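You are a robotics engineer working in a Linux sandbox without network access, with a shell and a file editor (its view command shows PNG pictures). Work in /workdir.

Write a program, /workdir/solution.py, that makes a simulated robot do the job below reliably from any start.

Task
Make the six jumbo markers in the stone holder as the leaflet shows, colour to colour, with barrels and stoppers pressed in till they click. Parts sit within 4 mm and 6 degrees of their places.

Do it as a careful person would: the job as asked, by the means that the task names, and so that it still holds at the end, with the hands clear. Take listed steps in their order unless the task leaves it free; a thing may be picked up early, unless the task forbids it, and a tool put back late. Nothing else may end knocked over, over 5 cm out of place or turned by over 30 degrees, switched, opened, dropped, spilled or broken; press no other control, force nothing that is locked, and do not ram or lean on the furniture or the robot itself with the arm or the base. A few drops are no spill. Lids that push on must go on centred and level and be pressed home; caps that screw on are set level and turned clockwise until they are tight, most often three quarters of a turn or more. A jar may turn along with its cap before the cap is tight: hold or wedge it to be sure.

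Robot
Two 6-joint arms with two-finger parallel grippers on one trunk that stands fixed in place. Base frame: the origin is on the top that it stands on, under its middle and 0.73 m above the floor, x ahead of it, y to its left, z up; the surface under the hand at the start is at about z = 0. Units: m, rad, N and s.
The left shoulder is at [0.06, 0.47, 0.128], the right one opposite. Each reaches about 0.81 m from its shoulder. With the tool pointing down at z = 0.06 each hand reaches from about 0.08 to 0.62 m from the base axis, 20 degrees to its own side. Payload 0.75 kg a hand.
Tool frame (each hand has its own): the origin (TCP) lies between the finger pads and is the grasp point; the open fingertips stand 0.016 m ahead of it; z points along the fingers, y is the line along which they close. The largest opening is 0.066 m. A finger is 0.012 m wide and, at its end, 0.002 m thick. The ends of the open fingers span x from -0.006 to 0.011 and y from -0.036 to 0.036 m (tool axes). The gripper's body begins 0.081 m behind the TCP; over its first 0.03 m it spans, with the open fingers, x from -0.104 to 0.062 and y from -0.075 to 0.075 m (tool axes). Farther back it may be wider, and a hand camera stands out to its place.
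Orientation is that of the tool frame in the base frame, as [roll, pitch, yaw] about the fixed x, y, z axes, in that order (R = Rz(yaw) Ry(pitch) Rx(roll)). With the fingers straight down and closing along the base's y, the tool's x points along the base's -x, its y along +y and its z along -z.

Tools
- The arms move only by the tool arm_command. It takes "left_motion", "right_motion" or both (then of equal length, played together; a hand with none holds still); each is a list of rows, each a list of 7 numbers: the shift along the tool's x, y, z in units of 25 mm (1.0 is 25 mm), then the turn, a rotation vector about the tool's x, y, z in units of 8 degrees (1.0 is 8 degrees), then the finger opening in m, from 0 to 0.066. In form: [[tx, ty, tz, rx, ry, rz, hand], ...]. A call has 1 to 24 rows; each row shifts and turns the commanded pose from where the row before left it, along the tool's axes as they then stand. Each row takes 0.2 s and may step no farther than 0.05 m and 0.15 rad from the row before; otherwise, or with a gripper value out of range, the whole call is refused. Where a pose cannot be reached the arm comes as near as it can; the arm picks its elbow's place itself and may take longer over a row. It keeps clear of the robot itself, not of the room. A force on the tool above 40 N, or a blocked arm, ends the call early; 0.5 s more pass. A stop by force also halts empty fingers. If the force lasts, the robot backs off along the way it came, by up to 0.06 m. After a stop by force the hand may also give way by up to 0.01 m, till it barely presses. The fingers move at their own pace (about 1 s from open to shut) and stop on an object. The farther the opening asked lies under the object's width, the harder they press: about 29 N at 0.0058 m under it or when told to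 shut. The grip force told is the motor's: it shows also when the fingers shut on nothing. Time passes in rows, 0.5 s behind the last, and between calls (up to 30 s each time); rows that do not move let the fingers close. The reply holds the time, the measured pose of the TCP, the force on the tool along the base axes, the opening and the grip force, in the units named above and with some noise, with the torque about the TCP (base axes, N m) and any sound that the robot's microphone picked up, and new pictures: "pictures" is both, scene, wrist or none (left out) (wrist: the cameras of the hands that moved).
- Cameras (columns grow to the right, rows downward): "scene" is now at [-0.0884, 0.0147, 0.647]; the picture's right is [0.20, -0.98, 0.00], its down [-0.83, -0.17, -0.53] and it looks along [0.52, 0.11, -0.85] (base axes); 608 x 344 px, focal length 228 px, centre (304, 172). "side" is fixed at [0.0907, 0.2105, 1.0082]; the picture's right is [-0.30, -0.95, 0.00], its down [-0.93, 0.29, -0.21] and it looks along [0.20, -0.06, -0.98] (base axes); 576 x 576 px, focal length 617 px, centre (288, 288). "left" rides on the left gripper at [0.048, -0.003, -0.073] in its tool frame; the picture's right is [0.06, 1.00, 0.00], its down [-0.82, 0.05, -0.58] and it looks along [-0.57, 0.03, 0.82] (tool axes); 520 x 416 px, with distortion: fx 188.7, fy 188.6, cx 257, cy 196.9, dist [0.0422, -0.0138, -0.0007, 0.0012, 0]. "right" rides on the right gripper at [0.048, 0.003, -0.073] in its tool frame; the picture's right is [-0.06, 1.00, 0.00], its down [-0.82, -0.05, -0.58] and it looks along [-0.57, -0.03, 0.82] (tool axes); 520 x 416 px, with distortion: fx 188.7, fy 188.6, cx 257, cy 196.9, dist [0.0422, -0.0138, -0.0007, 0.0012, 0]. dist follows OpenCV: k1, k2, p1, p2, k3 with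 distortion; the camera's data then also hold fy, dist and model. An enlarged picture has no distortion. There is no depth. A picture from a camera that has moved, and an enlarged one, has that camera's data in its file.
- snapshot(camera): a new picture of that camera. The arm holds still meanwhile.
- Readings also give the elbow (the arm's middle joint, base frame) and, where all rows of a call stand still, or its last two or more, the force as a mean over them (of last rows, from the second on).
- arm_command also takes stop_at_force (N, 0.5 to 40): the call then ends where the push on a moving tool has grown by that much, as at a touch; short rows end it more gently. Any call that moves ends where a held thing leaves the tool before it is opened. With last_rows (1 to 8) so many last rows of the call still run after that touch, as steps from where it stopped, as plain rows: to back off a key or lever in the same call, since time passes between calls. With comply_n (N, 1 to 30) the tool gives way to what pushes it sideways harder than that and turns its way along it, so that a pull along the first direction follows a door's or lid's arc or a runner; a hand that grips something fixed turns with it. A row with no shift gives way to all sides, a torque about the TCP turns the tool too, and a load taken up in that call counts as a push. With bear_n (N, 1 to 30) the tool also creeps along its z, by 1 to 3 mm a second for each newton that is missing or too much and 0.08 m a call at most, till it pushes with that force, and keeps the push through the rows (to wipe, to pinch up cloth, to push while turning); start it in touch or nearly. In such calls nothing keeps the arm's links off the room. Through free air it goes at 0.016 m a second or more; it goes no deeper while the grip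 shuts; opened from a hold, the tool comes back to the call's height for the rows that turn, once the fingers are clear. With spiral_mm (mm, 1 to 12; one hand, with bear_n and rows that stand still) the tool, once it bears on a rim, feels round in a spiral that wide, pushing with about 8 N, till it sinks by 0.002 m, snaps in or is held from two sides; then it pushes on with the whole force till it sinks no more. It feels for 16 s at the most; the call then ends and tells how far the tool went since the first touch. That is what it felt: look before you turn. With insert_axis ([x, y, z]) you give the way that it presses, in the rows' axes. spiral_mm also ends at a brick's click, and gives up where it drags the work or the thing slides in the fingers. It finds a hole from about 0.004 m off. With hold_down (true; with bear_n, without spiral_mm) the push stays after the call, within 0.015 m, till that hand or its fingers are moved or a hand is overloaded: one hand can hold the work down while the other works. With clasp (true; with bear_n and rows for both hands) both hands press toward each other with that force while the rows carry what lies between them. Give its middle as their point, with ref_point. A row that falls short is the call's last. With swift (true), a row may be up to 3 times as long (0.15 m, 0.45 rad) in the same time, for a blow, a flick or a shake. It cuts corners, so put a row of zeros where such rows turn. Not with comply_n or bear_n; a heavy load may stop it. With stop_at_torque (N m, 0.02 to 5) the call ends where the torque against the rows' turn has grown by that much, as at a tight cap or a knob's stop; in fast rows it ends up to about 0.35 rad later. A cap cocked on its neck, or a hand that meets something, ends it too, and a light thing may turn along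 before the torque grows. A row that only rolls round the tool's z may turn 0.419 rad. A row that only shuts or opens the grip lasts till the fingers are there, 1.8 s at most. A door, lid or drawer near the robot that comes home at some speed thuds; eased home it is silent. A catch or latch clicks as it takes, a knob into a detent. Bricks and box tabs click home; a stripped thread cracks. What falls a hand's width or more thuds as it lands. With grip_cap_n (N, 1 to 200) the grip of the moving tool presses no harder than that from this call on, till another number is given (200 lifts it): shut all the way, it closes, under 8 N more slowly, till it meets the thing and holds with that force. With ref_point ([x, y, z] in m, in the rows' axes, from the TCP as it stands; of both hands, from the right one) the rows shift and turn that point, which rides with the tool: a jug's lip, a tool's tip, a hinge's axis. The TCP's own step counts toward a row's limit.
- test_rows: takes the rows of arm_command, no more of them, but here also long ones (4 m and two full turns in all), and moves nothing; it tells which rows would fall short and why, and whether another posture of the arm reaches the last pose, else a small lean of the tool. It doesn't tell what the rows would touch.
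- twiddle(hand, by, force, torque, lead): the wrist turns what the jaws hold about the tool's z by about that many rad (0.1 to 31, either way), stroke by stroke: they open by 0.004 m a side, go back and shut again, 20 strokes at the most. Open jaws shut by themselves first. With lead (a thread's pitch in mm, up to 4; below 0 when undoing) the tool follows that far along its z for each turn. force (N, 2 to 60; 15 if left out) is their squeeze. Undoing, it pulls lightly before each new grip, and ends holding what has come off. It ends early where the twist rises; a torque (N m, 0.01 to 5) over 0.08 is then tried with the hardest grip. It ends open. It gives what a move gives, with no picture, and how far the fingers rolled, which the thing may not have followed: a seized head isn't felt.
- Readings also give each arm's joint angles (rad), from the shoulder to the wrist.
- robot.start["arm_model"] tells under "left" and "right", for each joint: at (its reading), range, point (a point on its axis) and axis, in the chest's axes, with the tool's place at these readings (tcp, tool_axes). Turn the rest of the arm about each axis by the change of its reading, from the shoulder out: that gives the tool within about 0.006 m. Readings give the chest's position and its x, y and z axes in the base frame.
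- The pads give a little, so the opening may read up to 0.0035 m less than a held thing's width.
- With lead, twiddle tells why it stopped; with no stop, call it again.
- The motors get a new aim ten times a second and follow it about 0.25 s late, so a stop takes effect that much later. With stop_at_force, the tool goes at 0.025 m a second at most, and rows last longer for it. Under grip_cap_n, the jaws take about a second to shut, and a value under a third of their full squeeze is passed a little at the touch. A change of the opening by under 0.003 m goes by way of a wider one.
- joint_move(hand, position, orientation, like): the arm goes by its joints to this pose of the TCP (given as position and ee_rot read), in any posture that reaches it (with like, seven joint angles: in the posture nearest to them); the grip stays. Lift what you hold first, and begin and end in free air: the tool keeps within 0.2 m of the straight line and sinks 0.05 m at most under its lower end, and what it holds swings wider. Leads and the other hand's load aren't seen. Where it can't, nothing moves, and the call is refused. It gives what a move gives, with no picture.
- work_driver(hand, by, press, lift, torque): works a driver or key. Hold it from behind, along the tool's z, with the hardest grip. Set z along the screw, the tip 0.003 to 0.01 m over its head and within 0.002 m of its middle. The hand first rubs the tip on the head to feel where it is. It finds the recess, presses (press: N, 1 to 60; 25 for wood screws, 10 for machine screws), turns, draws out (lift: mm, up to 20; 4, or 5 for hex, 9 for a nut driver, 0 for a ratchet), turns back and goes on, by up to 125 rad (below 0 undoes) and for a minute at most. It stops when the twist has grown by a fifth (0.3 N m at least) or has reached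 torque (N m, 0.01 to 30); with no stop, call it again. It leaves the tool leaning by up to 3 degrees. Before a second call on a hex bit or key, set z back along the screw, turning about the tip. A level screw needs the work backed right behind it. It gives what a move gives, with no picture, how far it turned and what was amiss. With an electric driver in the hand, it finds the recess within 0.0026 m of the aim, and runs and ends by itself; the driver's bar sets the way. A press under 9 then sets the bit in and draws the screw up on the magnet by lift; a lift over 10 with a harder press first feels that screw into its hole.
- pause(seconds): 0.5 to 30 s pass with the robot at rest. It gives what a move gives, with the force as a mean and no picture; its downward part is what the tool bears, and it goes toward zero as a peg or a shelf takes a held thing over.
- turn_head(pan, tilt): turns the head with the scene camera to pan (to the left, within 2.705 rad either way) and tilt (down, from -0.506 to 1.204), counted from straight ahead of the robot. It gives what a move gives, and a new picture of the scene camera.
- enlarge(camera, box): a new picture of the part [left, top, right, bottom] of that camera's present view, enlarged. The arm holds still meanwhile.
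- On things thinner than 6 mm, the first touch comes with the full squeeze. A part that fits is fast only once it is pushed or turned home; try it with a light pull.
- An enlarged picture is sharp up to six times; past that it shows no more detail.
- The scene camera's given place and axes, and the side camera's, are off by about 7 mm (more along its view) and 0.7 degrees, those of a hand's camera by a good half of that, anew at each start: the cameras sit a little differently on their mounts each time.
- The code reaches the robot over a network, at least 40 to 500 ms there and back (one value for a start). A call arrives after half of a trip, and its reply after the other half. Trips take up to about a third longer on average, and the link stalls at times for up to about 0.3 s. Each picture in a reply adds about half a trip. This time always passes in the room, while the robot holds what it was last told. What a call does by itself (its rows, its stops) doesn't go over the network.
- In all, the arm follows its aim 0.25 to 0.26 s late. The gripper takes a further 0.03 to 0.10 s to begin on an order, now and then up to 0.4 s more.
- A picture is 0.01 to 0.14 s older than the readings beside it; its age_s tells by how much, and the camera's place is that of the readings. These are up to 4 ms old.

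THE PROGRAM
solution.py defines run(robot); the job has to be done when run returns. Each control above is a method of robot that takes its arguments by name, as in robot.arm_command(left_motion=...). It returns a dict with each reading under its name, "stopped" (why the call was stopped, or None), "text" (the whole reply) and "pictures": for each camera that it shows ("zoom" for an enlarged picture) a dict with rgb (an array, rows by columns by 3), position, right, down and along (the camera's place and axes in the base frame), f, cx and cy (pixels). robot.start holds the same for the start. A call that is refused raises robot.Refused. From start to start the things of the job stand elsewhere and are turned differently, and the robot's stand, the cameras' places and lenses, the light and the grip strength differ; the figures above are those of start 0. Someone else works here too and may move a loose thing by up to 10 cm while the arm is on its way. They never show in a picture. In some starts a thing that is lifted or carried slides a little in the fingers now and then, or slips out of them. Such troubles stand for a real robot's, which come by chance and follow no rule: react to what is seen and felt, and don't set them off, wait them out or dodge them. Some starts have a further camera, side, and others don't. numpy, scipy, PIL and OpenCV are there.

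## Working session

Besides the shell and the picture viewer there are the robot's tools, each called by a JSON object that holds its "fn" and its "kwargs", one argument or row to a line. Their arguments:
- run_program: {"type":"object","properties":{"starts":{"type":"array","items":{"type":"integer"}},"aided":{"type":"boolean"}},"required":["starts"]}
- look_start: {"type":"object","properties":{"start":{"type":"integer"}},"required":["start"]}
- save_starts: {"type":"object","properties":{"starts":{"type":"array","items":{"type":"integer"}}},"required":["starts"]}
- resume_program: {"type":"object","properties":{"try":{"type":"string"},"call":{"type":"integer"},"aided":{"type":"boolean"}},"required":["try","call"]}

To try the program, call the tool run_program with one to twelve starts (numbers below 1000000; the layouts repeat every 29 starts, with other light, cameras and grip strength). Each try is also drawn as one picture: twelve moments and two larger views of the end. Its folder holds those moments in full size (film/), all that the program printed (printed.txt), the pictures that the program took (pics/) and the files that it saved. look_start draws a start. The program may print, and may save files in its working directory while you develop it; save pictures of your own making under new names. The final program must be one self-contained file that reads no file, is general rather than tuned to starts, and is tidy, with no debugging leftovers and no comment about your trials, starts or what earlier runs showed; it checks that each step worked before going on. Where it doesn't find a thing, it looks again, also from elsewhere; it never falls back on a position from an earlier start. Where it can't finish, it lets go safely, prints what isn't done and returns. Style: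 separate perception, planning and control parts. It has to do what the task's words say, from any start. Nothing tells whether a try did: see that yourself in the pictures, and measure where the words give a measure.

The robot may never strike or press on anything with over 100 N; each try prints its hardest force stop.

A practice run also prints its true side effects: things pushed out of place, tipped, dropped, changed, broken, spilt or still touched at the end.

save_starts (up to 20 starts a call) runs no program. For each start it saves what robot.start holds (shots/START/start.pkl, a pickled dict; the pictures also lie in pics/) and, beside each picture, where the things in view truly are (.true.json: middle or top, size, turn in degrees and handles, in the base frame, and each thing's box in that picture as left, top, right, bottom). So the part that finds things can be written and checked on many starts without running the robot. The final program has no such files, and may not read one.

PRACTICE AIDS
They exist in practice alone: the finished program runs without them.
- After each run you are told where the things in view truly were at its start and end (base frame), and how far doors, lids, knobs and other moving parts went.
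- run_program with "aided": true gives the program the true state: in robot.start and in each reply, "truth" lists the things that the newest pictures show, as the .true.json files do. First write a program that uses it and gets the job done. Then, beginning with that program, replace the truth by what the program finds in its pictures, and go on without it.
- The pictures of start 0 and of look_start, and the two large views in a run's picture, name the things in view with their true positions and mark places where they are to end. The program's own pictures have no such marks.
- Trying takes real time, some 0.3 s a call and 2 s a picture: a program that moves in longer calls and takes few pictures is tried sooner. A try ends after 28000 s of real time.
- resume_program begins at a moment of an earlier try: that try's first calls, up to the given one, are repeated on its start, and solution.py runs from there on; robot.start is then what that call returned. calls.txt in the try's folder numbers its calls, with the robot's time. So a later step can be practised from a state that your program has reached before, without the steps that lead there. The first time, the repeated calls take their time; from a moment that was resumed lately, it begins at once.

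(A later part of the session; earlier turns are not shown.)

View /tmp/see.png

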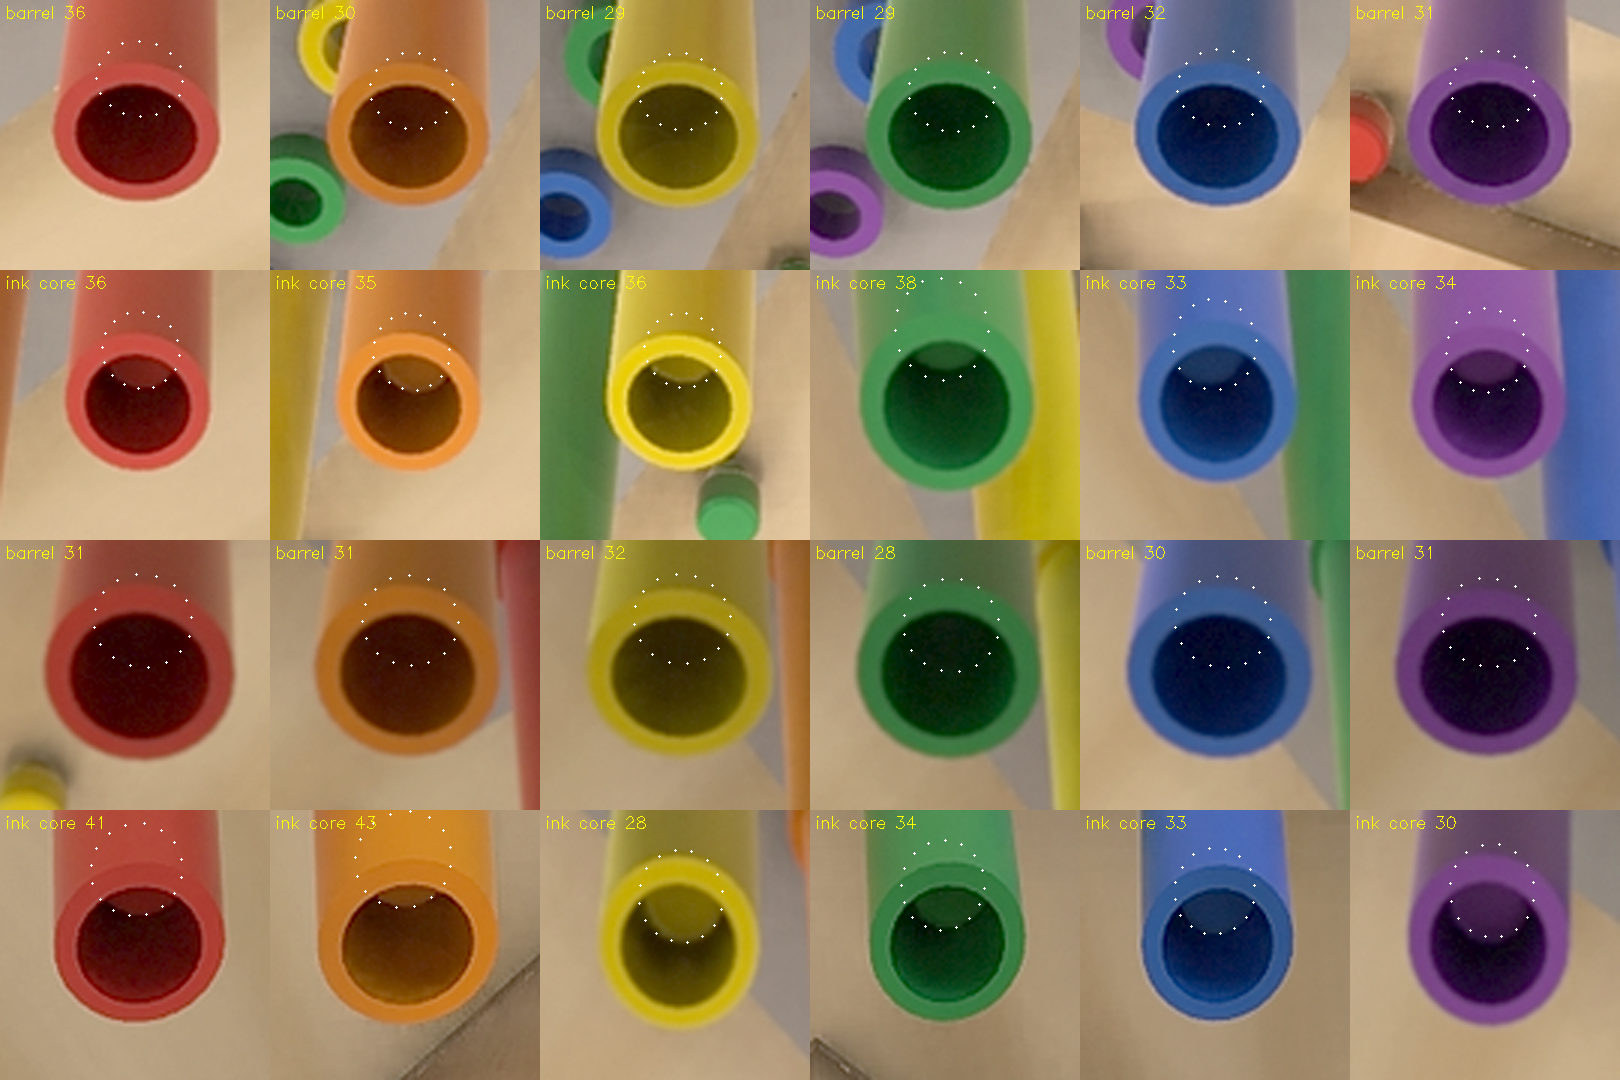

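```bash
cd /workdir; wc -l src/*.py; cat dev/build.sh; cat dev/dbg.py
```

```text
   95 src/a_geom.py
  192 src/b_model.py
  372 src/c_vision.py
  228 src/d1_survey.py
  121 src/d2_eye.py
  301 src/e_plan.py
  105 src/f_arm.py
  211 src/g_hand.py
   88 src/h_job.py
 1713 total
#!/bin/bash
# usage: build.sh        -> final program (DEV lines stripped);  build.sh dev [extra files] -> with tracing
cd /workdir
if [ "$1" = dev ]; then shift; cat src/*.py dev/dbg.py "$@" > solution.py; else cat src/*.py | grep -v '# DEV$' > solution.py; fi
python3 -m py_compile solution.py && wc -l solution.py
import pickle
from PIL import Image
np.set_printoptions(precision=2, suppress=True, linewidth=200)
LOG=[]; PICS={}; VERB=[1]
LINES=[]; DUMPS=[]; CALLS=[0]
class watched:
    def __init__(s,robot): s._r=robot
    def __getattr__(s,n):
        a=getattr(s._r,n)
        if n in('start','Refused') or not callable(a): return a
        def f(**kw):
            CALLS[0]+=1; return a(**kw)
        return f
def trace(arm,rows,r):
    extra=[l for l in r['text'].split('\n') if not l.startswith(('time','left_','right_','chest','head','left joints','right joints'))]
    LINES.append(f"      [{arm.side[0]} #{CALLS[0]} t={r['time']:.1f} n={len(rows)} p={arm.tool.p*1000} e={(arm.tool.p-arm.aim.p)*1000} a={np.degrees(norm(rotvec_of(arm.tool.R@arm.aim.R.T))):.1f} f={arm.force} w={arm.opening*1000:.1f}] {r['stopped'] or ''} {' '.join(extra)}")
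def note(*a): LINES.append(' '.join(str(x) for x in a))
def P_(p): return None if p is None else (p.p,p.R)
def dump_world(w):
    return dict(blocks={b.name:P_(b.pose) for b in (w.holder,*w.racks.values())},leaflet=w.leaflet,bare=w.bare_spots,
      parts={p.name:(p.block.name if p.block else None,p.hole,P_(p.local),p.fitted,p.not_at) for p in w.parts.values()})
def load_world(d):
    w=World(); B={b.name:b for b in (w.holder,*w.racks.values())}; Q=lambda x:None if x is None else Pose(*x)
    for n,b in B.items(): b.pose=Q(d['blocks'][n])
    w.leaflet,w.bare_spots=d['leaflet'],d['bare']; w.named=dict(B)
    for p in w.parts.values():
        b,p.hole,l,p.fitted,p.not_at=d['parts'][p.name]; p.block=B.get(b); p.local=Q(l); w.named[p.name]=p
    return w
def dump_look(h,look,block,span,settled):
    LINES.append(f'  LOOK #{CALLS[0]} {h.side} span {span}')
    DUMPS.append(dict(kind='look',call=CALLS[0],world=dump_world(h.world),grip=P_(look.grip),mount=P_(look.mount),opening=h.arm.opening,held=h.held.name if h.held else None,in_hand=P_(h.in_hand),block=block.name if block else None,span=span,settled=settled,fits=[],side=h.side,offset=h.arm.linkage.offset,git=P_(h.arm.linkage.grip_in_tool),shoulder=h.arm.linkage.shoulder))
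def dump_survey(job,view):
    LINES.append(f'SURVEY #{CALLS[0]}')
    DUMPS.append(dict(kind='survey',call=CALLS[0],world=dump_world(job.world),held=[h.held.name for h in job.hands.values() if h.held],fits=[]))
def shown_fit(name,view,fit,*a):
    note('   ',name,fit.count(),round(fit.share(),2),*[np.round(x,2) for x in a])
    if DUMPS: DUMPS[-1]['fits'].append((CALLS[0],name,view.pixels(fit.camera,fit.outline.points).astype(np.float32),fit.matched))
def keep(name,pic,**kw):
    PICS[name]=dict(pic,**kw); Image.fromarray(pic['rgb']).save(name+'.png')
def saveall(): open('trace.txt','w').write('\n'.join(LINES)+'\n'); pickle.dump(DUMPS,open('dumps.pkl','wb'))
def draw(view,fits,k=2):
    im=cv2.resize(np.clip(view.rgb*255,0,255).astype(np.uint8),None,fx=k,fy=k,interpolation=cv2.INTER_CUBIC)
    for f in fits:
        for u,m in zip(view.pixels(f.camera,f.outline.points),f.matched):
            if np.abs(u).max()<1e4: cv2.circle(im,tuple(((u+0.5)*k).astype(int)),1,(255,255,255) if m else (255,0,255),-1)
    return im
def toolR(head,tilt):
    c,s=np.cos(head),np.sin(head); z=np.array([c*np.sin(tilt),s*np.sin(tilt),-np.cos(tilt)]); y=np.array([-s,c,0]); return np.column_stack([np.cross(y,z),y,z])
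def truth_world(truth):
    w=World(); T={t['name']:t for t in truth}; h=T['stone marker holder']
    w.holder.pose=on_table(*h['centre'][:2],np.radians(h['yaw']))
    for c in range(6): w.parts[CAP,c].stand_in(w.holder,c,FITTED_TOP[CAP])
    for shape,nm,slots in ((BARREL,'marker barrel',{4:3,0:4,2:5,1:0,5:1,3:2}),(CORE,'ink core',{2:6,4:7,0:8,5:9,3:10,1:11})):
        rack=w.racks[shape]; est=[]
        for c,i in slots.items():
            t=T.get(f'{COLOURS[c]} {nm}')
            if t: yaw=np.radians(t['yaw']); est.append(np.array(t['centre'][:2])-turn(UP*yaw)[:2,:2]@rack.holes[i])
            w.parts[shape,c].stand_in(rack,i,RACKED_TOP[shape])
        rack.pose=on_table(*np.mean(est,0),yaw)
    for c in range(6):
        t=T.get(f'{COLOURS[c]} end stopper')
        if t: w.parts[STOPPER,c].local=Pose([*t['centre'][:2],0.021])
    return w
def saved_truth(s):
    import json,glob; T={}
    for f in glob.glob(f'/workdir/shots/{s}/pics/*.true.json'):
        j=json.load(open(f)); j=j['things'] if isinstance(j,dict) else j
        for t in j: T[t['name']]=t
    return list(T.values())
TROUBLES=[0]; MAXT=[4]
def dev_limit():
    TROUBLES[0]+=1
    if TROUBLES[0]>=MAXT[0]: raise SystemError('dev limit')
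```

```bash
cd /workdir; cat src/a_geom.py src/b_model.py
```

```text
"""Make six jumbo markers in the stone holder: all barrels, then the ink cores, then the stoppers.

Perception finds the things with the head's camera and measures them closely with the hands' cameras.
Planning chooses the arm, the grasp and the way. Control moves the arms and checks each step.
"""
from dataclasses import dataclass

import cv2
import numpy as np
from scipy.optimize import linear_sum_assignment
from scipy.spatial.transform import Rotation

# ======================================================================================
# Geometry
# ======================================================================================

UP = np.array([0.0, 0.0, 1.0])
LEVEL = np.array([1.0, 1.0, 0.0])
norm = np.linalg.norm


def unit(v):
    return v / np.maximum(norm(v, axis=-1, keepdims=True), 1e-12)


def turn(rotvec):
    """The rotation matrix of a rotation vector, or of each of many."""
    return Rotation.from_rotvec(rotvec).as_matrix()


def rotvec_of(matrix):
    return Rotation.from_matrix(matrix).as_rotvec()


def angle_between(a, b):
    return np.arctan2(norm(np.cross(a, b)), a @ b)


def turn_onto(a, b):
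    """The smallest rotation that takes direction a to direction b."""
    return turn(unit(np.cross(a, b)) * angle_between(a, b))


def attitude(axis):
    """A rotation with this z axis and a level y axis."""
    heading, tilt = np.arctan2(axis[1], axis[0]), np.arctan2(norm(axis[:2]), axis[2])
    return Rotation.from_euler("ZY", [heading, tilt]).as_matrix()


def lattice(*spans_and_steps):
    """Grid points about the origin, with a (span, step) for each dimension."""
    axes = [np.arange(-round(span / step), round(span / step) + 1) * step for span, step in spans_and_steps]
    return np.stack(np.meshgrid(*axes, indexing="ij"), -1).reshape(-1, len(axes))


class Pose:
    """A rigid transform, or a stack of them: position p and rotation R."""

    def __init__(self, p=(0.0, 0.0, 0.0), R=None):
        self.p = np.array(p, float)
        self.R = np.eye(3) if R is None else np.array(R, float)

    def __matmul__(self, other):
        return Pose(self(other.p), self.R @ other.R)

    def __call__(self, points):
        return np.einsum("...ij,...j->...i", self.R, points) + self.p

    def __getitem__(self, which):
        return Pose(self.p[which], self.R[which])

    def inverse(self):
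        back = Pose(R=self.R.swapaxes(-1, -2))
        return Pose(-back(self.p), back.R)

    def shifted(self, shift):
        p = self.p + shift
        return Pose(p, np.broadcast_to(self.R, p.shape + (3,)))

    def turned(self, R, about):
        return Pose(about + R @ (self.p - about), R @ self.R)

    @property
    def axis(self):
        return self.R[..., 2]

    @property
    def yaw(self):
        return np.arctan2(self.R[1, 0], self.R[0, 0])


def on_table(x, y, yaw=0.0):
    return Pose((x, y, 0.0), turn(UP * yaw))


# ======================================================================================
# The things of the job
# ======================================================================================

COLOURS = ("red", "orange", "yellow", "green", "blue", "purple")
DARK, PALE = 6, 7  # kinds of outline beside the six paints: darker inside, greyer inside
OWN = -1           # stands for the paint of the part itself

TIP = 0.016                                # how far the fingertips stand ahead of the grip's origin
PINCH = np.array([0.0, 0.0, TIP - 0.004])  # where the pads meet a part's axis, in the grip's frame


class Trouble(Exception):
    """A step did not go as planned."""


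@dataclass(frozen=True)
class Piece:
    """A convex solid of revolution: (radius, height) corners from the top down."""
    corners: tuple
    look: int = OWN
    ends: tuple = (True, True)  # whether its top and bottom rims show as outlines


@dataclass(frozen=True)
class Shape:
    """A part's form and how it is handled. Heights are counted from its top."""
    name: str
    length: float
    radius: float
    pieces: tuple
    bore: float = 0.0
    pinches: tuple = (0.0,)  # how far under its top the fingers may take it, the best first
    entry: float = 0.0       # how deep its tip is led into the part below
    clicks: bool = False

    @property
    def tip(self):
        return -self.length * UP


CAP = Shape("cap", 0.012, 0.0119, (Piece(((0.0119, 0.0), (0.0119, -0.012))),), bore=0.0069)
BARREL = Shape("barrel", 0.130, 0.0095, (
    Piece(((0.0095, 0.0), (0.0095, -0.100))),
    Piece(((0.0061, -0.100), (0.0061, -0.112), (0.0035, -0.123)), PALE, (False, False))),
    bore=0.0069, pinches=(0.016, 0.055), entry=0.030, clicks=True)
CORE = Shape("ink core", 0.085, 0.006, (
    Piece(((0.0045, 0.0), (0.0059, -0.0016), (0.0059, -0.022))),
    Piece(((0.0061, -0.022), (0.0061, -0.063)), PALE, (False, False)),
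    Piece(((0.0059, -0.063), (0.0059, -0.0834), (0.0045, -0.085)))),
    pinches=(0.016, 0.034), entry=0.036)
STOPPER = Shape("stopper", 0.021, 0.0095, (
    Piece(((0.008, 0.0), (0.0095, -0.0015), (0.0095, -0.012))),
    Piece(((0.0064, -0.012), (0.0064, -0.0196), (0.0053, -0.021)), OWN, (False, True))),
    pinches=(0.005,), entry=0.009, clicks=True)

GOES_INTO = {BARREL: CAP, CORE: BARREL, STOPPER: BARREL}
FITTED_TOP = {CAP: 0.041, BARREL: 0.141, CORE: 0.130, STOPPER: 0.153}
RACKED_TOP = {BARREL: 0.136, CORE: 0.089}
FOOT = 0.015  # a part leans about a point so deep in its hole


@dataclass(eq=False)
class Block:
    """The holder or a rack: a box on the table with a grid of holes in its top."""
    name: str
    size: tuple
    holes: np.ndarray
    hole_radius: float
    rim: float   # the height at which its parts come out of their holes
    play: float  # how far they tend to lean
    pose: Pose = None

    def hole(self, index, height=None):
        return self.pose(np.r_[self.holes[index], self.size[2] if height is None else height])

    def covers(self, points, margin=0.0):
        return (abs(self.pose.inverse()(points)[..., :2]) < np.array(self.size[:2]) / 2 + margin).all(-1)

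    def leaning(self, points):
        """How points on its parts move when each of them leans, about x and then about y."""
        levers = points[:, None] - self.pose(np.c_[self.holes, np.full(len(self.holes), self.rim - FOOT)])
        levers *= ((norm(levers * LEVEL, axis=2) < 0.016) & (levers[..., 2] > FOOT + 0.0005))[..., None]
        return self.play * np.hstack([np.cross(axis, levers) for axis in np.eye(3)[:2]]).swapaxes(1, 2)


@dataclass(eq=False)
class Part:
    """A cap, barrel, core or stopper. Its pose is that of its top, with z up along it."""
    shape: Shape
    colour: int
    block: Block = None   # the block that it stands in; without one, local is in the world's frame
    hole: int = None
    local: Pose = None    # None while it is held, is inside its barrel or has not been found
    fitted: bool = False
    not_at: tuple = ()    # spots where a close look has not found it

    @property
    def name(self):
        return f"{COLOURS[self.colour]} {self.shape.name}"

    @property
    def pose(self):
        return self.block.pose @ self.local if self.block else self.local

    @property
    def upright(self):
        return abs(self.pose.axis[2]) > 0.9

    def put(self, pose, block=None, hole=None):
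        self.block, self.hole = block, hole
        self.local = block.pose.inverse() @ pose if block else pose

    def stand_in(self, block, hole, top):
        self.block, self.hole, self.local = block, hole, Pose(np.r_[block.holes[hole], top])


@dataclass
class Seat:
    """A place to set a part: its pose when the fingers let go, and how deep it is then in a hole."""
    pose: Pose
    depth: float = 0.0
    block: Block = None
    hole: int = None
    host: Part = None     # the cap or barrel that it goes into


def grid(columns, rows, pitch):
    return np.array([((i - (columns - 1) / 2) * pitch, (j - (rows - 1) / 2) * pitch)
                     for j in range(rows) for i in range(columns)])


def resting(shape, spot, axis):
    """The pose of a part that stands or lies with its middle over this spot of a level surface."""
    height = shape.length / 2 if abs(axis[2]) > 0.5 else shape.radius
    return Pose(spot + height * UP + shape.length / 2 * axis, attitude(axis))


def level_directions(count):
    angles = np.arange(count) * 2 * np.pi / count
    return np.c_[np.cos(angles), np.sin(angles), np.zeros(count)]


class World:
    """What is known of where everything is, in the frame in which the head's camera sees it."""

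    def __init__(self):
        self.holder = Block("holder", (0.27, 0.08, 0.029), grid(6, 1, 0.042), 0.0, FITTED_TOP[CAP], 0.015)
        self.racks = {CORE: Block("core rack", (0.150, 0.196, 0.026), grid(3, 4, 0.048), 0.0074, 0.026, 0.015),
                      BARREL: Block("barrel rack", (0.150, 0.098, 0.036), grid(3, 2, 0.048), 0.0074, 0.036, 0.006)}
        self.parts = {(shape, colour): Part(shape, colour, fitted=shape is CAP)
                      for shape in (CAP, BARREL, CORE, STOPPER) for colour in range(6)}
        self.leaflet = None                 # the two ends of its foot
        self.bare_spots = np.zeros((0, 3))  # where the table shows with nothing on it

    def blocks(self):
        return [block for block in (self.holder, *self.racks.values()) if block.pose]

    def located(self):
        return [part for part in self.parts.values() if part.local]

    def with_parts(self, block):
        return [block] + [part for part in self.located() if part.block is block]

    def free_holes(self, block):
        taken = {part.hole for part in self.located() if part.block is block}
        return [i for i in range(len(block.holes)) if i not in taken]

    def behind_leaflet(self, points):
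        if self.leaflet is None:
            return np.zeros(points.shape[:-1], bool)
        left, right = self.leaflet
        along = (points - right) @ (left - right) / norm(left - right) ** 2
        return (abs(along - 0.5) < 0.53) & ((points - right) @ unit(np.cross(left - right, UP)) > 0.02)

    def host(self, part):
        return self.parts[GOES_INTO[part.shape], part.colour]

    def final_seat(self, part):
        host, shape = self.host(part), part.shape
        return Seat(host.pose.shifted((shape.length - shape.entry) * host.pose.axis),
                    shape.entry, self.holder, part.colour, host)

    def rack_seats(self, part):
        rack = self.racks.get(part.shape)
        if not rack or not rack.pose:
            return []
        top = RACKED_TOP[part.shape] + 0.003
        return [Seat(Pose(rack.hole(i, top)), rack.size[2] + part.shape.length - top, rack, i)
                for i in self.free_holes(rack)]
```

```bash
cd /workdir; cat src/e_plan.py src/f_arm.py
```

```text
# ======================================================================================
# Planning: the arm, the grasp and the way
# ======================================================================================

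UPPER_ARM, FOREARM, WRIST_TO_TCP = 0.306, 0.300, 0.200
REACH = 0.590               # of the wrist from the shoulder, a little short of the stretched arm
WRIST_PITCH = (0.32, 2.08)  # clear of the straight wrist and of the joint's stop
WRIST_ROLL = 2.6
LENS = np.array([0.046, 0.0, -0.074])
HOVER = 0.035               # the gap at which a hand first looks at what it is to take or enter
SPINS = turn(np.radians(np.arange(0, 360, 10))[:, None] * UP)
SLANTS = np.radians([-140, -125, -110, -90, -70, -55, -30, -15, 0, 10, 18, 26, 34, 42, 49, 55, 61, 75, 90, 110, 125, 140])
BEST_SLANT = {BARREL: 0.35, CORE: 0.55, STOPPER: 0.5}
RELAY_COST = 3.0            # of setting a part down and taking it again


class Linkage:
    """An arm's geometry, and how its grip truly lies from where the readings put the TCP.

    A posture is the arm's heading, the slopes of upper arm and forearm and the wrist's roll, pitch and roll.
    """

    def __init__(self, shoulder):
        self.shoulder = shoulder
        self.offset = np.zeros(3)
        self.grip_in_tool = Pose((0.0029, 0.0, 0.0008))

    def grip(self, tool):
        return (tool @ self.grip_in_tool).shifted(self.offset)

    def tool(self, grip):
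        return grip.shifted(-self.offset) @ self.grip_in_tool.inverse()

    def correct(self, tool, grip):
        """Take in that the grip was seen at this pose while the readings gave that tool pose."""
        self.grip_in_tool = Pose(self.grip_in_tool.p, tool.R.T @ grip.R)
        self.offset = grip.p - tool(self.grip_in_tool.p)

    @staticmethod
    def forearm_frames(heading, slope):
        return Rotation.from_euler("ZY", np.c_[heading, np.pi / 2 - slope])

    def postures(self, grips):
        """The nearest postures within the arm's limits, and the strain in each (infinite where it falls short)."""
        tools = self.tool(grips)
        x, y, height = (tools.p - WRIST_TO_TCP * tools.axis - self.shoulder).T
        wanted = norm([x, y, height], axis=0)
        span = np.clip(wanted, 0.16, REACH)
        slope, heading = np.arcsin(np.clip(height / span, -1, 1)), np.arctan2(y, x)
        upper = slope + np.arccos((UPPER_ARM ** 2 + span ** 2 - FOREARM ** 2) / (2 * UPPER_ARM * span))
        fore = slope - np.arccos((FOREARM ** 2 + span ** 2 - UPPER_ARM ** 2) / (2 * FOREARM * span))
        wrist = self.forearm_frames(heading, fore).as_matrix().swapaxes(1, 2) @ tools.R
        roll, spin = np.arctan2(wrist[:, 1, 2], wrist[:, 0, 2]), np.arctan2(wrist[:, 2, 1], -wrist[:, 2, 0])
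        pitch = np.arccos(np.clip(wrist[:, 2, 2], -1, 1))
        allowed = np.clip(pitch, *WRIST_PITCH)
        strain = (1.5 * excess(span, 0.49, REACH) + excess(pitch, 0.7, WRIST_PITCH[0]) + excess(pitch, 1.85, WRIST_PITCH[1])
                  + excess(np.hypot(x, y), 0.14, 0.07) + 0.2 * roll ** 2 + 0.1 * spin ** 2)
        short = (span != wanted) | (pitch != allowed) | (abs(roll) > 2.0) | (abs(spin) > WRIST_ROLL) | (abs(heading) > 2.0)
        return np.c_[heading, upper, fore, roll, allowed, spin], np.where(short, np.inf, strain)

    def frames(self, postures):
        """The grip's pose, the elbow and the wrist in each posture."""
        heading, upper, fore = postures.T[:3]
        forearm = self.forearm_frames(heading, fore)
        elbow = self.shoulder + UPPER_ARM * self.forearm_frames(heading, upper).apply(UP)
        wrist = elbow + FOREARM * forearm.apply(UP)
        R = (forearm * Rotation.from_euler("ZYZ", postures[:, 3:])).as_matrix()
        return self.grip(Pose(wrist + WRIST_TO_TCP * R[..., 2], R)), elbow, wrist


def excess(value, harmless, limit):
    """A cost that grows from 0 at a harmless value to 1 at the limit."""
    return np.maximum((value - harmless) / (limit - harmless), 0.0) ** 2


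def gripper_hull(opening):
    """Points on the gripper in the grip's frame, each with the room that it needs as a fourth column."""
    points = []
    for back in (0.0, 0.006, 0.012, 0.02, 0.028, 0.038, 0.048, 0.06, 0.075):
        grown = min(back, 0.06)
        half, thickness = 0.005 + 0.38 * grown, 0.002 + 0.43 * grown
        points += [(x, side * (opening / 2 + y), TIP - back, 0.0015 + 0.08 * back) for side in (-1, 1)
                   for x in np.linspace(-half, half, 3) for y in (0.0, thickness)]
    for box in (((-0.021, 0.021), (-0.075, 0.075), (-0.098, -0.073)),    # the fingers' rail
                ((0.038, 0.061), (-0.012, 0.012), (-0.095, -0.072)),     # the hand's camera
                ((-0.107, -0.06), (-0.025, 0.025), (-0.115, -0.092)),    # the bracket opposite
                ((-0.125, -0.04), (-0.025, 0.025), (-0.14, -0.12))):
        xs, ys, zs = (np.linspace(low, high, 1 + int(np.ceil((high - low) / 0.025))) for low, high in box)
        points += [(x, y, z, 0.009) for x in xs for y in ys for z in zs]
    return np.array(points + [(0.0, 0.0, z, 0.048) for z in (-0.14, -0.17, -0.2)])


def part_hull(shape, pose):
    heights = np.arange(0.005, shape.length, 0.008)
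    return np.c_[pose(-heights[:, None] * UP), np.full(len(heights), shape.radius)]


class Obstacles:
    """All that an arm must keep clear of, as boxes with their upright edges rounded."""

    def __init__(self, world, linkages, but=()):
        self.solids = []
        for part in world.located():
            if part not in but:
                radius, length = part.shape.radius, part.shape.length
                self.add(part.pose @ Pose(-length / 2 * UP), (radius, radius, length / 2), radius)
        for block in world.blocks():
            self.add(block.pose @ Pose(block.size[2] / 2 * UP), np.array(block.size) / 2, 0.0)
        self.add(Pose(), (0.045, 0.045, 0.7), 0.045)  # the head's pole and its foot
        self.add(Pose(), (0.07, 0.07, 0.03), 0.07)
        for linkage in linkages:
            self.add(Pose(linkage.shoulder * LEVEL), (0.075, 0.075, 0.16), 0.075)
            self.add(Pose(linkage.shoulder * LEVEL), (0.105, 0.105, 0.02), 0.105)
        if world.leaflet is not None:
            left, right = world.leaflet
            back = unit(np.cross(left - right, UP))
            sheet = Pose((left + right) / 2, attitude(np.cos(0.4) * UP + np.sin(0.4) * back))
            self.add(sheet @ Pose((0.1, 0.0, 0.1)), (0.1, norm(left - right) / 2 + 0.01, 0.2), 0.0)

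    def add(self, pose, half, rounding):
        self.solids.append((pose, np.array(half) - rounding * LEVEL, rounding))

    def distance(self, points, most=0.1):
        """How far each point is from the nearest solid, up to most."""
        flat = points.reshape(-1, 3)
        nearest = np.full(len(flat), most)
        x, y, z = (np.ascontiguousarray(c) for c in flat.T)
        for pose, half, rounding in self.solids:
            low, high = (pose.p + sign * (abs(pose.R) @ half + rounding + most) for sign in (-1, 1))
            near = np.flatnonzero((x > low[0]) & (x < high[0]) & (y > low[1]) & (y < high[1]) & (z < high[2]))
            a, b, c = (abs((flat[near] - pose.p) @ pose.R) - half).T
            side = np.hypot(np.maximum(a, 0), np.maximum(b, 0)) + np.minimum(np.maximum(a, b), 0) - rounding
            gap = np.hypot(np.maximum(side, 0), np.maximum(c, 0)) + np.minimum(np.maximum(side, c), 0)
            nearest[near] = np.minimum(nearest[near], gap)
        return nearest.reshape(points.shape[:-1])

    def clearance(self, linkage, postures, hull):
        """The least room to spare round the hand and the forearm in each posture."""
        grips, elbow, wrist = linkage.frames(postures)
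        hand = hull[:, :3] @ grips.R.swapaxes(1, 2) + grips.p[:, None]
        forearm = wrist[:, None] + np.linspace(0.1, 1, 7)[:, None] * (elbow - wrist)[:, None]
        return np.minimum((np.minimum(self.distance(hand, 0.085), hand[..., 2] + 0.004) - hull[:, 3]).min(1),
                          self.distance(forearm).min(1) - 0.055)


def working_opening(shape):
    return 2 * shape.radius + 0.015


def holds(shape):
    """The ways to hold a part, as its poses in the grip's frame: each depth of pinch with each slant."""
    R = np.tile(turn((np.pi + SLANTS)[:, None] * [0.0, 1.0, 0.0]), (len(shape.pinches), 1, 1))
    return Pose(PINCH + np.repeat(shape.pinches, len(SLANTS))[:, None] * R[..., 2], R)


def slant_of(in_hand):
    """The angle between the fingers and the part's axis; above 0, its tip lies on the camera's side."""
    return np.arctan2(-in_hand.axis[..., 0], -in_hand.axis[..., 2])


def pinch_of(in_hand):
    return ((in_hand.p - PINCH) * in_hand.axis).sum(-1)


def clearing_lift(shape, pose, in_hand):
    """How far the hand must rise from gripping a part till the fingertips are clear of it."""
    return 0.006 + pinch_of(in_hand) * max(pose.axis[2], 0.0) + shape.radius * norm(pose.axis[:2])


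@dataclass
class Move:
    """A plan to take a part with one arm and set it into a seat."""
    cost: float
    side: str
    grip: Pose
    seat: Seat


class Planner:
    def __init__(self, world, linkages):
        self.world, self.linkages = world, linkages

    def obstacles(self, *but):
        return Obstacles(self.world, self.linkages.values(), but)

    def best_grips(self, side, part, pose, in_hand, rise, host=None, shunned=()):
        """For each way of holding a part at this pose: the cost of the best grip pose, and that pose.

        The hand has to be able to come straight down from rise above, and to see the part on the way.
        Grips like the shunned ones cost more.
        """
        linkage, obstacles, count = self.linkages[side], self.obstacles(part, host), len(in_hand.p)
        spun = Pose(np.tile(pose.p, (len(SPINS), 1)), attitude(pose.axis) @ SPINS)
        ways, spins = np.divmod(np.arange(count * len(SPINS)), len(SPINS))
        grips, rises = spun[spins] @ in_hand[ways].inverse(), (rise + np.zeros(count))[ways, None] * UP
        cost = np.where((grips.axis[:, 2] < -0.42) & (abs(grips.R[:, 2, 1]) < 0.15), 0.0, np.inf)
        for other in shunned:
            cost += 3.0 * np.exp(-(norm(grips.R - other.R, axis=(1, 2)) / 0.6) ** 2)
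        hull = gripper_hull(working_opening(part.shape))
        for share, weight in ((0.0, 1.0), (1.0, 0.3), (0.5, 0.0)):
            live = np.flatnonzero(np.isfinite(cost))
            if not len(live):
                break
            postures, strain = linkage.postures(grips[live].shifted(share * rises[live]))
            fine = np.isfinite(strain)
            room = np.full(len(live), -1.0)
            if fine.any():
                room[fine] = obstacles.clearance(linkage, postures[fine], hull)
            cost[live] += np.where(room < 0, np.inf, weight * np.where(fine, strain, 0) + 1.5 * excess(room, 0.01, 0.0))
        live = np.flatnonzero(np.isfinite(cost))
        watched = host.pose.p - 0.008 * UP if host else grips[live](PINCH)
        sight = watched + np.linspace(0.1, 0.8, 12)[:, None, None] * (grips[live](LENS) + rises[live] / 2 - watched)
        cost[live] += 2.0 * (obstacles.distance(sight, 0.01).min(0) < 0.003)
        best = cost.reshape(count, -1).argmin(1) + np.arange(count) * len(SPINS)
        return cost[best], grips[best]

    def setting_grips(self, side, part, seat, in_hand, shunned=()):
        """Like best_grips, for setting a part into a seat. The camera has to see its tip and the hole."""
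        cost, grips = self.best_grips(side, part, seat.pose, in_hand, seat.depth + HOVER, seat.host, shunned)
        if seat.depth:
            slant, sight = slant_of(in_hand), in_hand(part.shape.tip - HOVER * UP) - LENS
            cost = (cost + ((slant - BEST_SLANT[part.shape]) / 0.4) ** 2 + 4 * excess(slant, 0.2, 0.0)
                    + 4 * excess(np.arctan2(sight[:, 0], sight[:, 2]), 0.1, 0.18)
                    + 0.6 * (pinch_of(in_hand) > 0.025))
        return np.where(cost < 30.0, cost, np.inf), grips

    def interim_seats(self, part):
        """Places to set a part down on the way: free holes of its rack and bare spots of the table."""
        spots = self.world.bare_spots
        spots = spots[self.obstacles(part).distance(spots, 0.2) > 0.045 + part.shape.length / 2]
        spots = spots[np.argsort(norm(spots - (0.25, 0.0, 0.0), axis=1))]
        chosen = []
        for spot in spots:
            if len(chosen) < 8 and all(norm(spot - other) > 0.07 for other in chosen):
                chosen.append(spot)
        upright = [Seat(resting(STOPPER, spot, UP)) for spot in chosen if part.shape is STOPPER]
        lying = [Seat(resting(part.shape, spot, axis)) for spot in chosen for axis in level_directions(8)]
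        return self.world.rack_seats(part) + upright, lying

    def plan(self, part, shunned):
        """The best move that brings a part into its marker, or to where the next move can.

        shunned lists the grips that have failed, for each arm.
        """
        sides, final, ways = list(self.linkages), self.world.final_seat(part), holds(part.shape)
        rise = clearing_lift(part.shape, part.pose, ways) + HOVER
        taking = {side: self.best_grips(side, part, part.pose, ways, rise, shunned=shunned[side]) for side in sides}
        fitting = {side: self.setting_grips(side, part, final, ways)[0] for side in sides}

        def move_to(seat, setting, further):
            total = np.array([taking[side][0] + setting[side] for side in sides])
            arm, way = np.unravel_index(total.argmin(), total.shape)
            return Move(total.min() + further, sides[arm], taking[sides[arm]][1][way], seat)

        best = move_to(final, fitting, 0.0)
        least = min(taking[side][0].min() for side in sides) + min(fitting[side].min() for side in sides) + RELAY_COST
        for seats in self.interim_seats(part):
            for seat in seats:
                if best.cost <= least + 1.0:
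                    break
                setting = {side: self.setting_grips(side, part, seat, ways)[0] for side in sides}
                further = min((setting[side] + fitting[side]).min() for side in sides) + RELAY_COST
                best = min(best, move_to(seat, setting, further), key=lambda move: move.cost)
            least += 3.0
        if not np.isfinite(best.cost):
            raise Trouble(f"no way to move the {part.name}")
        return best

    def plan_held(self, side, part, in_hand, seats, shunned=()):
        """The best move into one of these seats for a part as it is held, or None."""
        options = [(*self.setting_grips(side, part, seat, in_hand[None], shunned), seat) for seat in seats]
        return min((Move(cost[0], side, grips[0], seat) for cost, grips, seat in options if np.isfinite(cost[0])),
                   key=lambda move: move.cost, default=None)

    def vantage(self, side, grip, hull):
        """The nearest pose back along the fingers that has plenty of room all round."""
        linkage = self.linkages[side]
        postures, _ = linkage.postures(grip.shifted(-np.arange(0.015, 0.3, 0.02)[:, None] * grip.axis))
        room = self.obstacles().clearance(linkage, postures, hull)
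        return linkage.frames(postures)[0][np.argmax(np.minimum(room, 0.03))]

    def route(self, side, start, goal, hull):
        """The grip's poses along the lowest clear way from start to goal, in three legs: up, across and down."""
        linkage, obstacles, best = self.linkages[side], self.obstacles(), None
        for extra in np.arange(0.0, 0.2, 0.025):
            height = max(start.p[2], goal.p[2]) + extra
            up, down = (linkage.postures(end.shifted(np.linspace(
                0.0, height - end.p[2], 2 + int((height - end.p[2]) / 0.03))[:, None] * UP))[0] for end in (start, goal))
            legs = [up, np.linspace(up[-1], down[-1], 2 + int(abs(up[-1] - down[-1]).max() / 0.07)), down[::-1]]
            postures = np.vstack(legs)
            places = linkage.frames(postures)[0].p
            aside = np.minimum(*(norm((places - end.p) * LEVEL, axis=1) for end in (start, goal)))
            spare = obstacles.clearance(linkage, postures, hull) - np.minimum(aside, 0.025)
            spare = spare[aside > 0.002].min(initial=0.0)
            if best is None or spare > best[0] + 0.002:
                best = spare, legs
            if spare >= 0.0:
                break
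        return [linkage.frames(leg)[0] for leg in best[1] if abs(leg[-1] - leg[0]).max() > 0.003]


# ======================================================================================
# Control: one arm
# ======================================================================================

FULLY_OPEN = 0.066
TOUCH = 6.0  # N: a growth of the force that the joints' friction does not explain


def line(a, b, stride):
    """Poses from a (left out) to b, no farther apart than one row may step."""
    rotation = rotvec_of(b.R @ a.R.T)
    count = int(max(1, np.ceil(norm(b.p - a.p) / stride), np.ceil(norm(rotation) / 0.14)))
    return [Pose(a.p + share * (b.p - a.p), turn(share * rotation) @ a.R) for share in np.arange(1, count + 1) / count]


class Arm:
    """Moves one arm and keeps its readings."""

    def __init__(self, robot, side):
        self.robot, self.side = robot, side
        chest = Pose(robot.start["chest position"], np.transpose(robot.start["chest axes"]))
        self.linkage = Linkage(chest(np.array(robot.start["arm_model"][side]["point"][1])))
        self.clicks = 0
        self.read(robot.start)
        self.aim = self.tool  # where the rows have left the commanded pose
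        self.asked_opening = FULLY_OPEN
        self.drag = 3.0       # the upward force that friction shows on the way down

    def read(self, reply):
        self.tool = Pose(reply[f"{self.side}_position"],
                         Rotation.from_euler("xyz", reply[f"{self.side}_ee_rot"]).as_matrix())
        self.force = np.array(reply[f"{self.side}_ft_force"])
        self.opening = reply[f"{self.side}_grip_width"]
        self.clicks += "snap" in reply["text"]

    @property
    def grip(self):
        return self.linkage.grip(self.tool)

    @property
    def push(self):
        """How hard the hand presses down on something."""
        return self.force[2] - self.drag

    def command(self, *aims, stride=0.045):
        """Lead the commanded pose through these tool poses."""
        rows = []
        for aim in aims:
            for pose in line(self.aim, aim, stride):
                step = self.aim.inverse() @ pose
                rows.append(np.r_[step.p / 0.025, rotvec_of(step.R) / np.radians(8), self.asked_opening].tolist())
                self.aim = pose
        for first in range(0, len(rows), 24):
            reply = self.robot.arm_command(**{f"{self.side}_motion": rows[first:first + 24]})
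            self.read(reply)
            trace(self, rows, reply)  # DEV
            if reply["stopped"] or "out of reach" in reply["text"]:
                self.aim = self.tool
                raise Trouble(f"the {self.side} arm stopped: {reply['stopped'] or 'out of reach'}")

    def shift(self, by, stride=0.045):
        self.command(self.aim.shifted(by), stride=stride)

    def set_opening(self, opening):
        self.asked_opening = float(opening)
        self.command(self.aim)

    def relax(self):
        """Stop pressing, so that the hand does not jump when the fingers open."""
        self.command(Pose(self.tool.p - 0.002 * UP, self.aim.R))

    def follow(self, legs):
        """Go along a route, coming to rest after each leg so that no corner is cut."""
        for leg in legs:
            tools = self.linkage.tool(leg)
            self.command(*(tools[i] for i in range(1, len(tools.p))))

    def lower(self, goal, point, tolerance):
        """Bring the grip down to its goal pose, steering so that this point of its frame comes out right.

        The joints' friction keeps the path straight only while they turn one way, so a miss is
        mended by rising and coming down again.
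        """
        for attempt in range(4):
            forces = []
            for _ in range(16):
                miss = goal(point) - self.grip(point)
                sideways, height = miss * LEVEL, -miss[2]
                if height < 0.0012:
                    break
                twist = rotvec_of(goal.R @ self.grip.R.T)
                aim = self.aim.turned(turn(twist * (height > 0.012 and norm(twist) > 0.012)), self.tool(point))
                gain = 0.5 if norm(sideways) < 0.001 else 0.9
                self.command(aim.shifted(gain * sideways - np.clip(0.55 * height, 0.002, 0.02) * UP))
                if self.push > TOUCH:
                    raise Trouble(f"the {self.side} hand met something on its way down")
                forces.append(self.force[2])
            if len(forces) > 2:
                self.drag = max(np.median(forces[-3:]), 2.0)
            note("  lowered", attempt, miss * 1000)  # DEV
            if norm(sideways) < tolerance * (1 + 0.25 * attempt) or attempt == 3:
                return
            self.shift(0.024 * UP + 0.5 * sideways)
```

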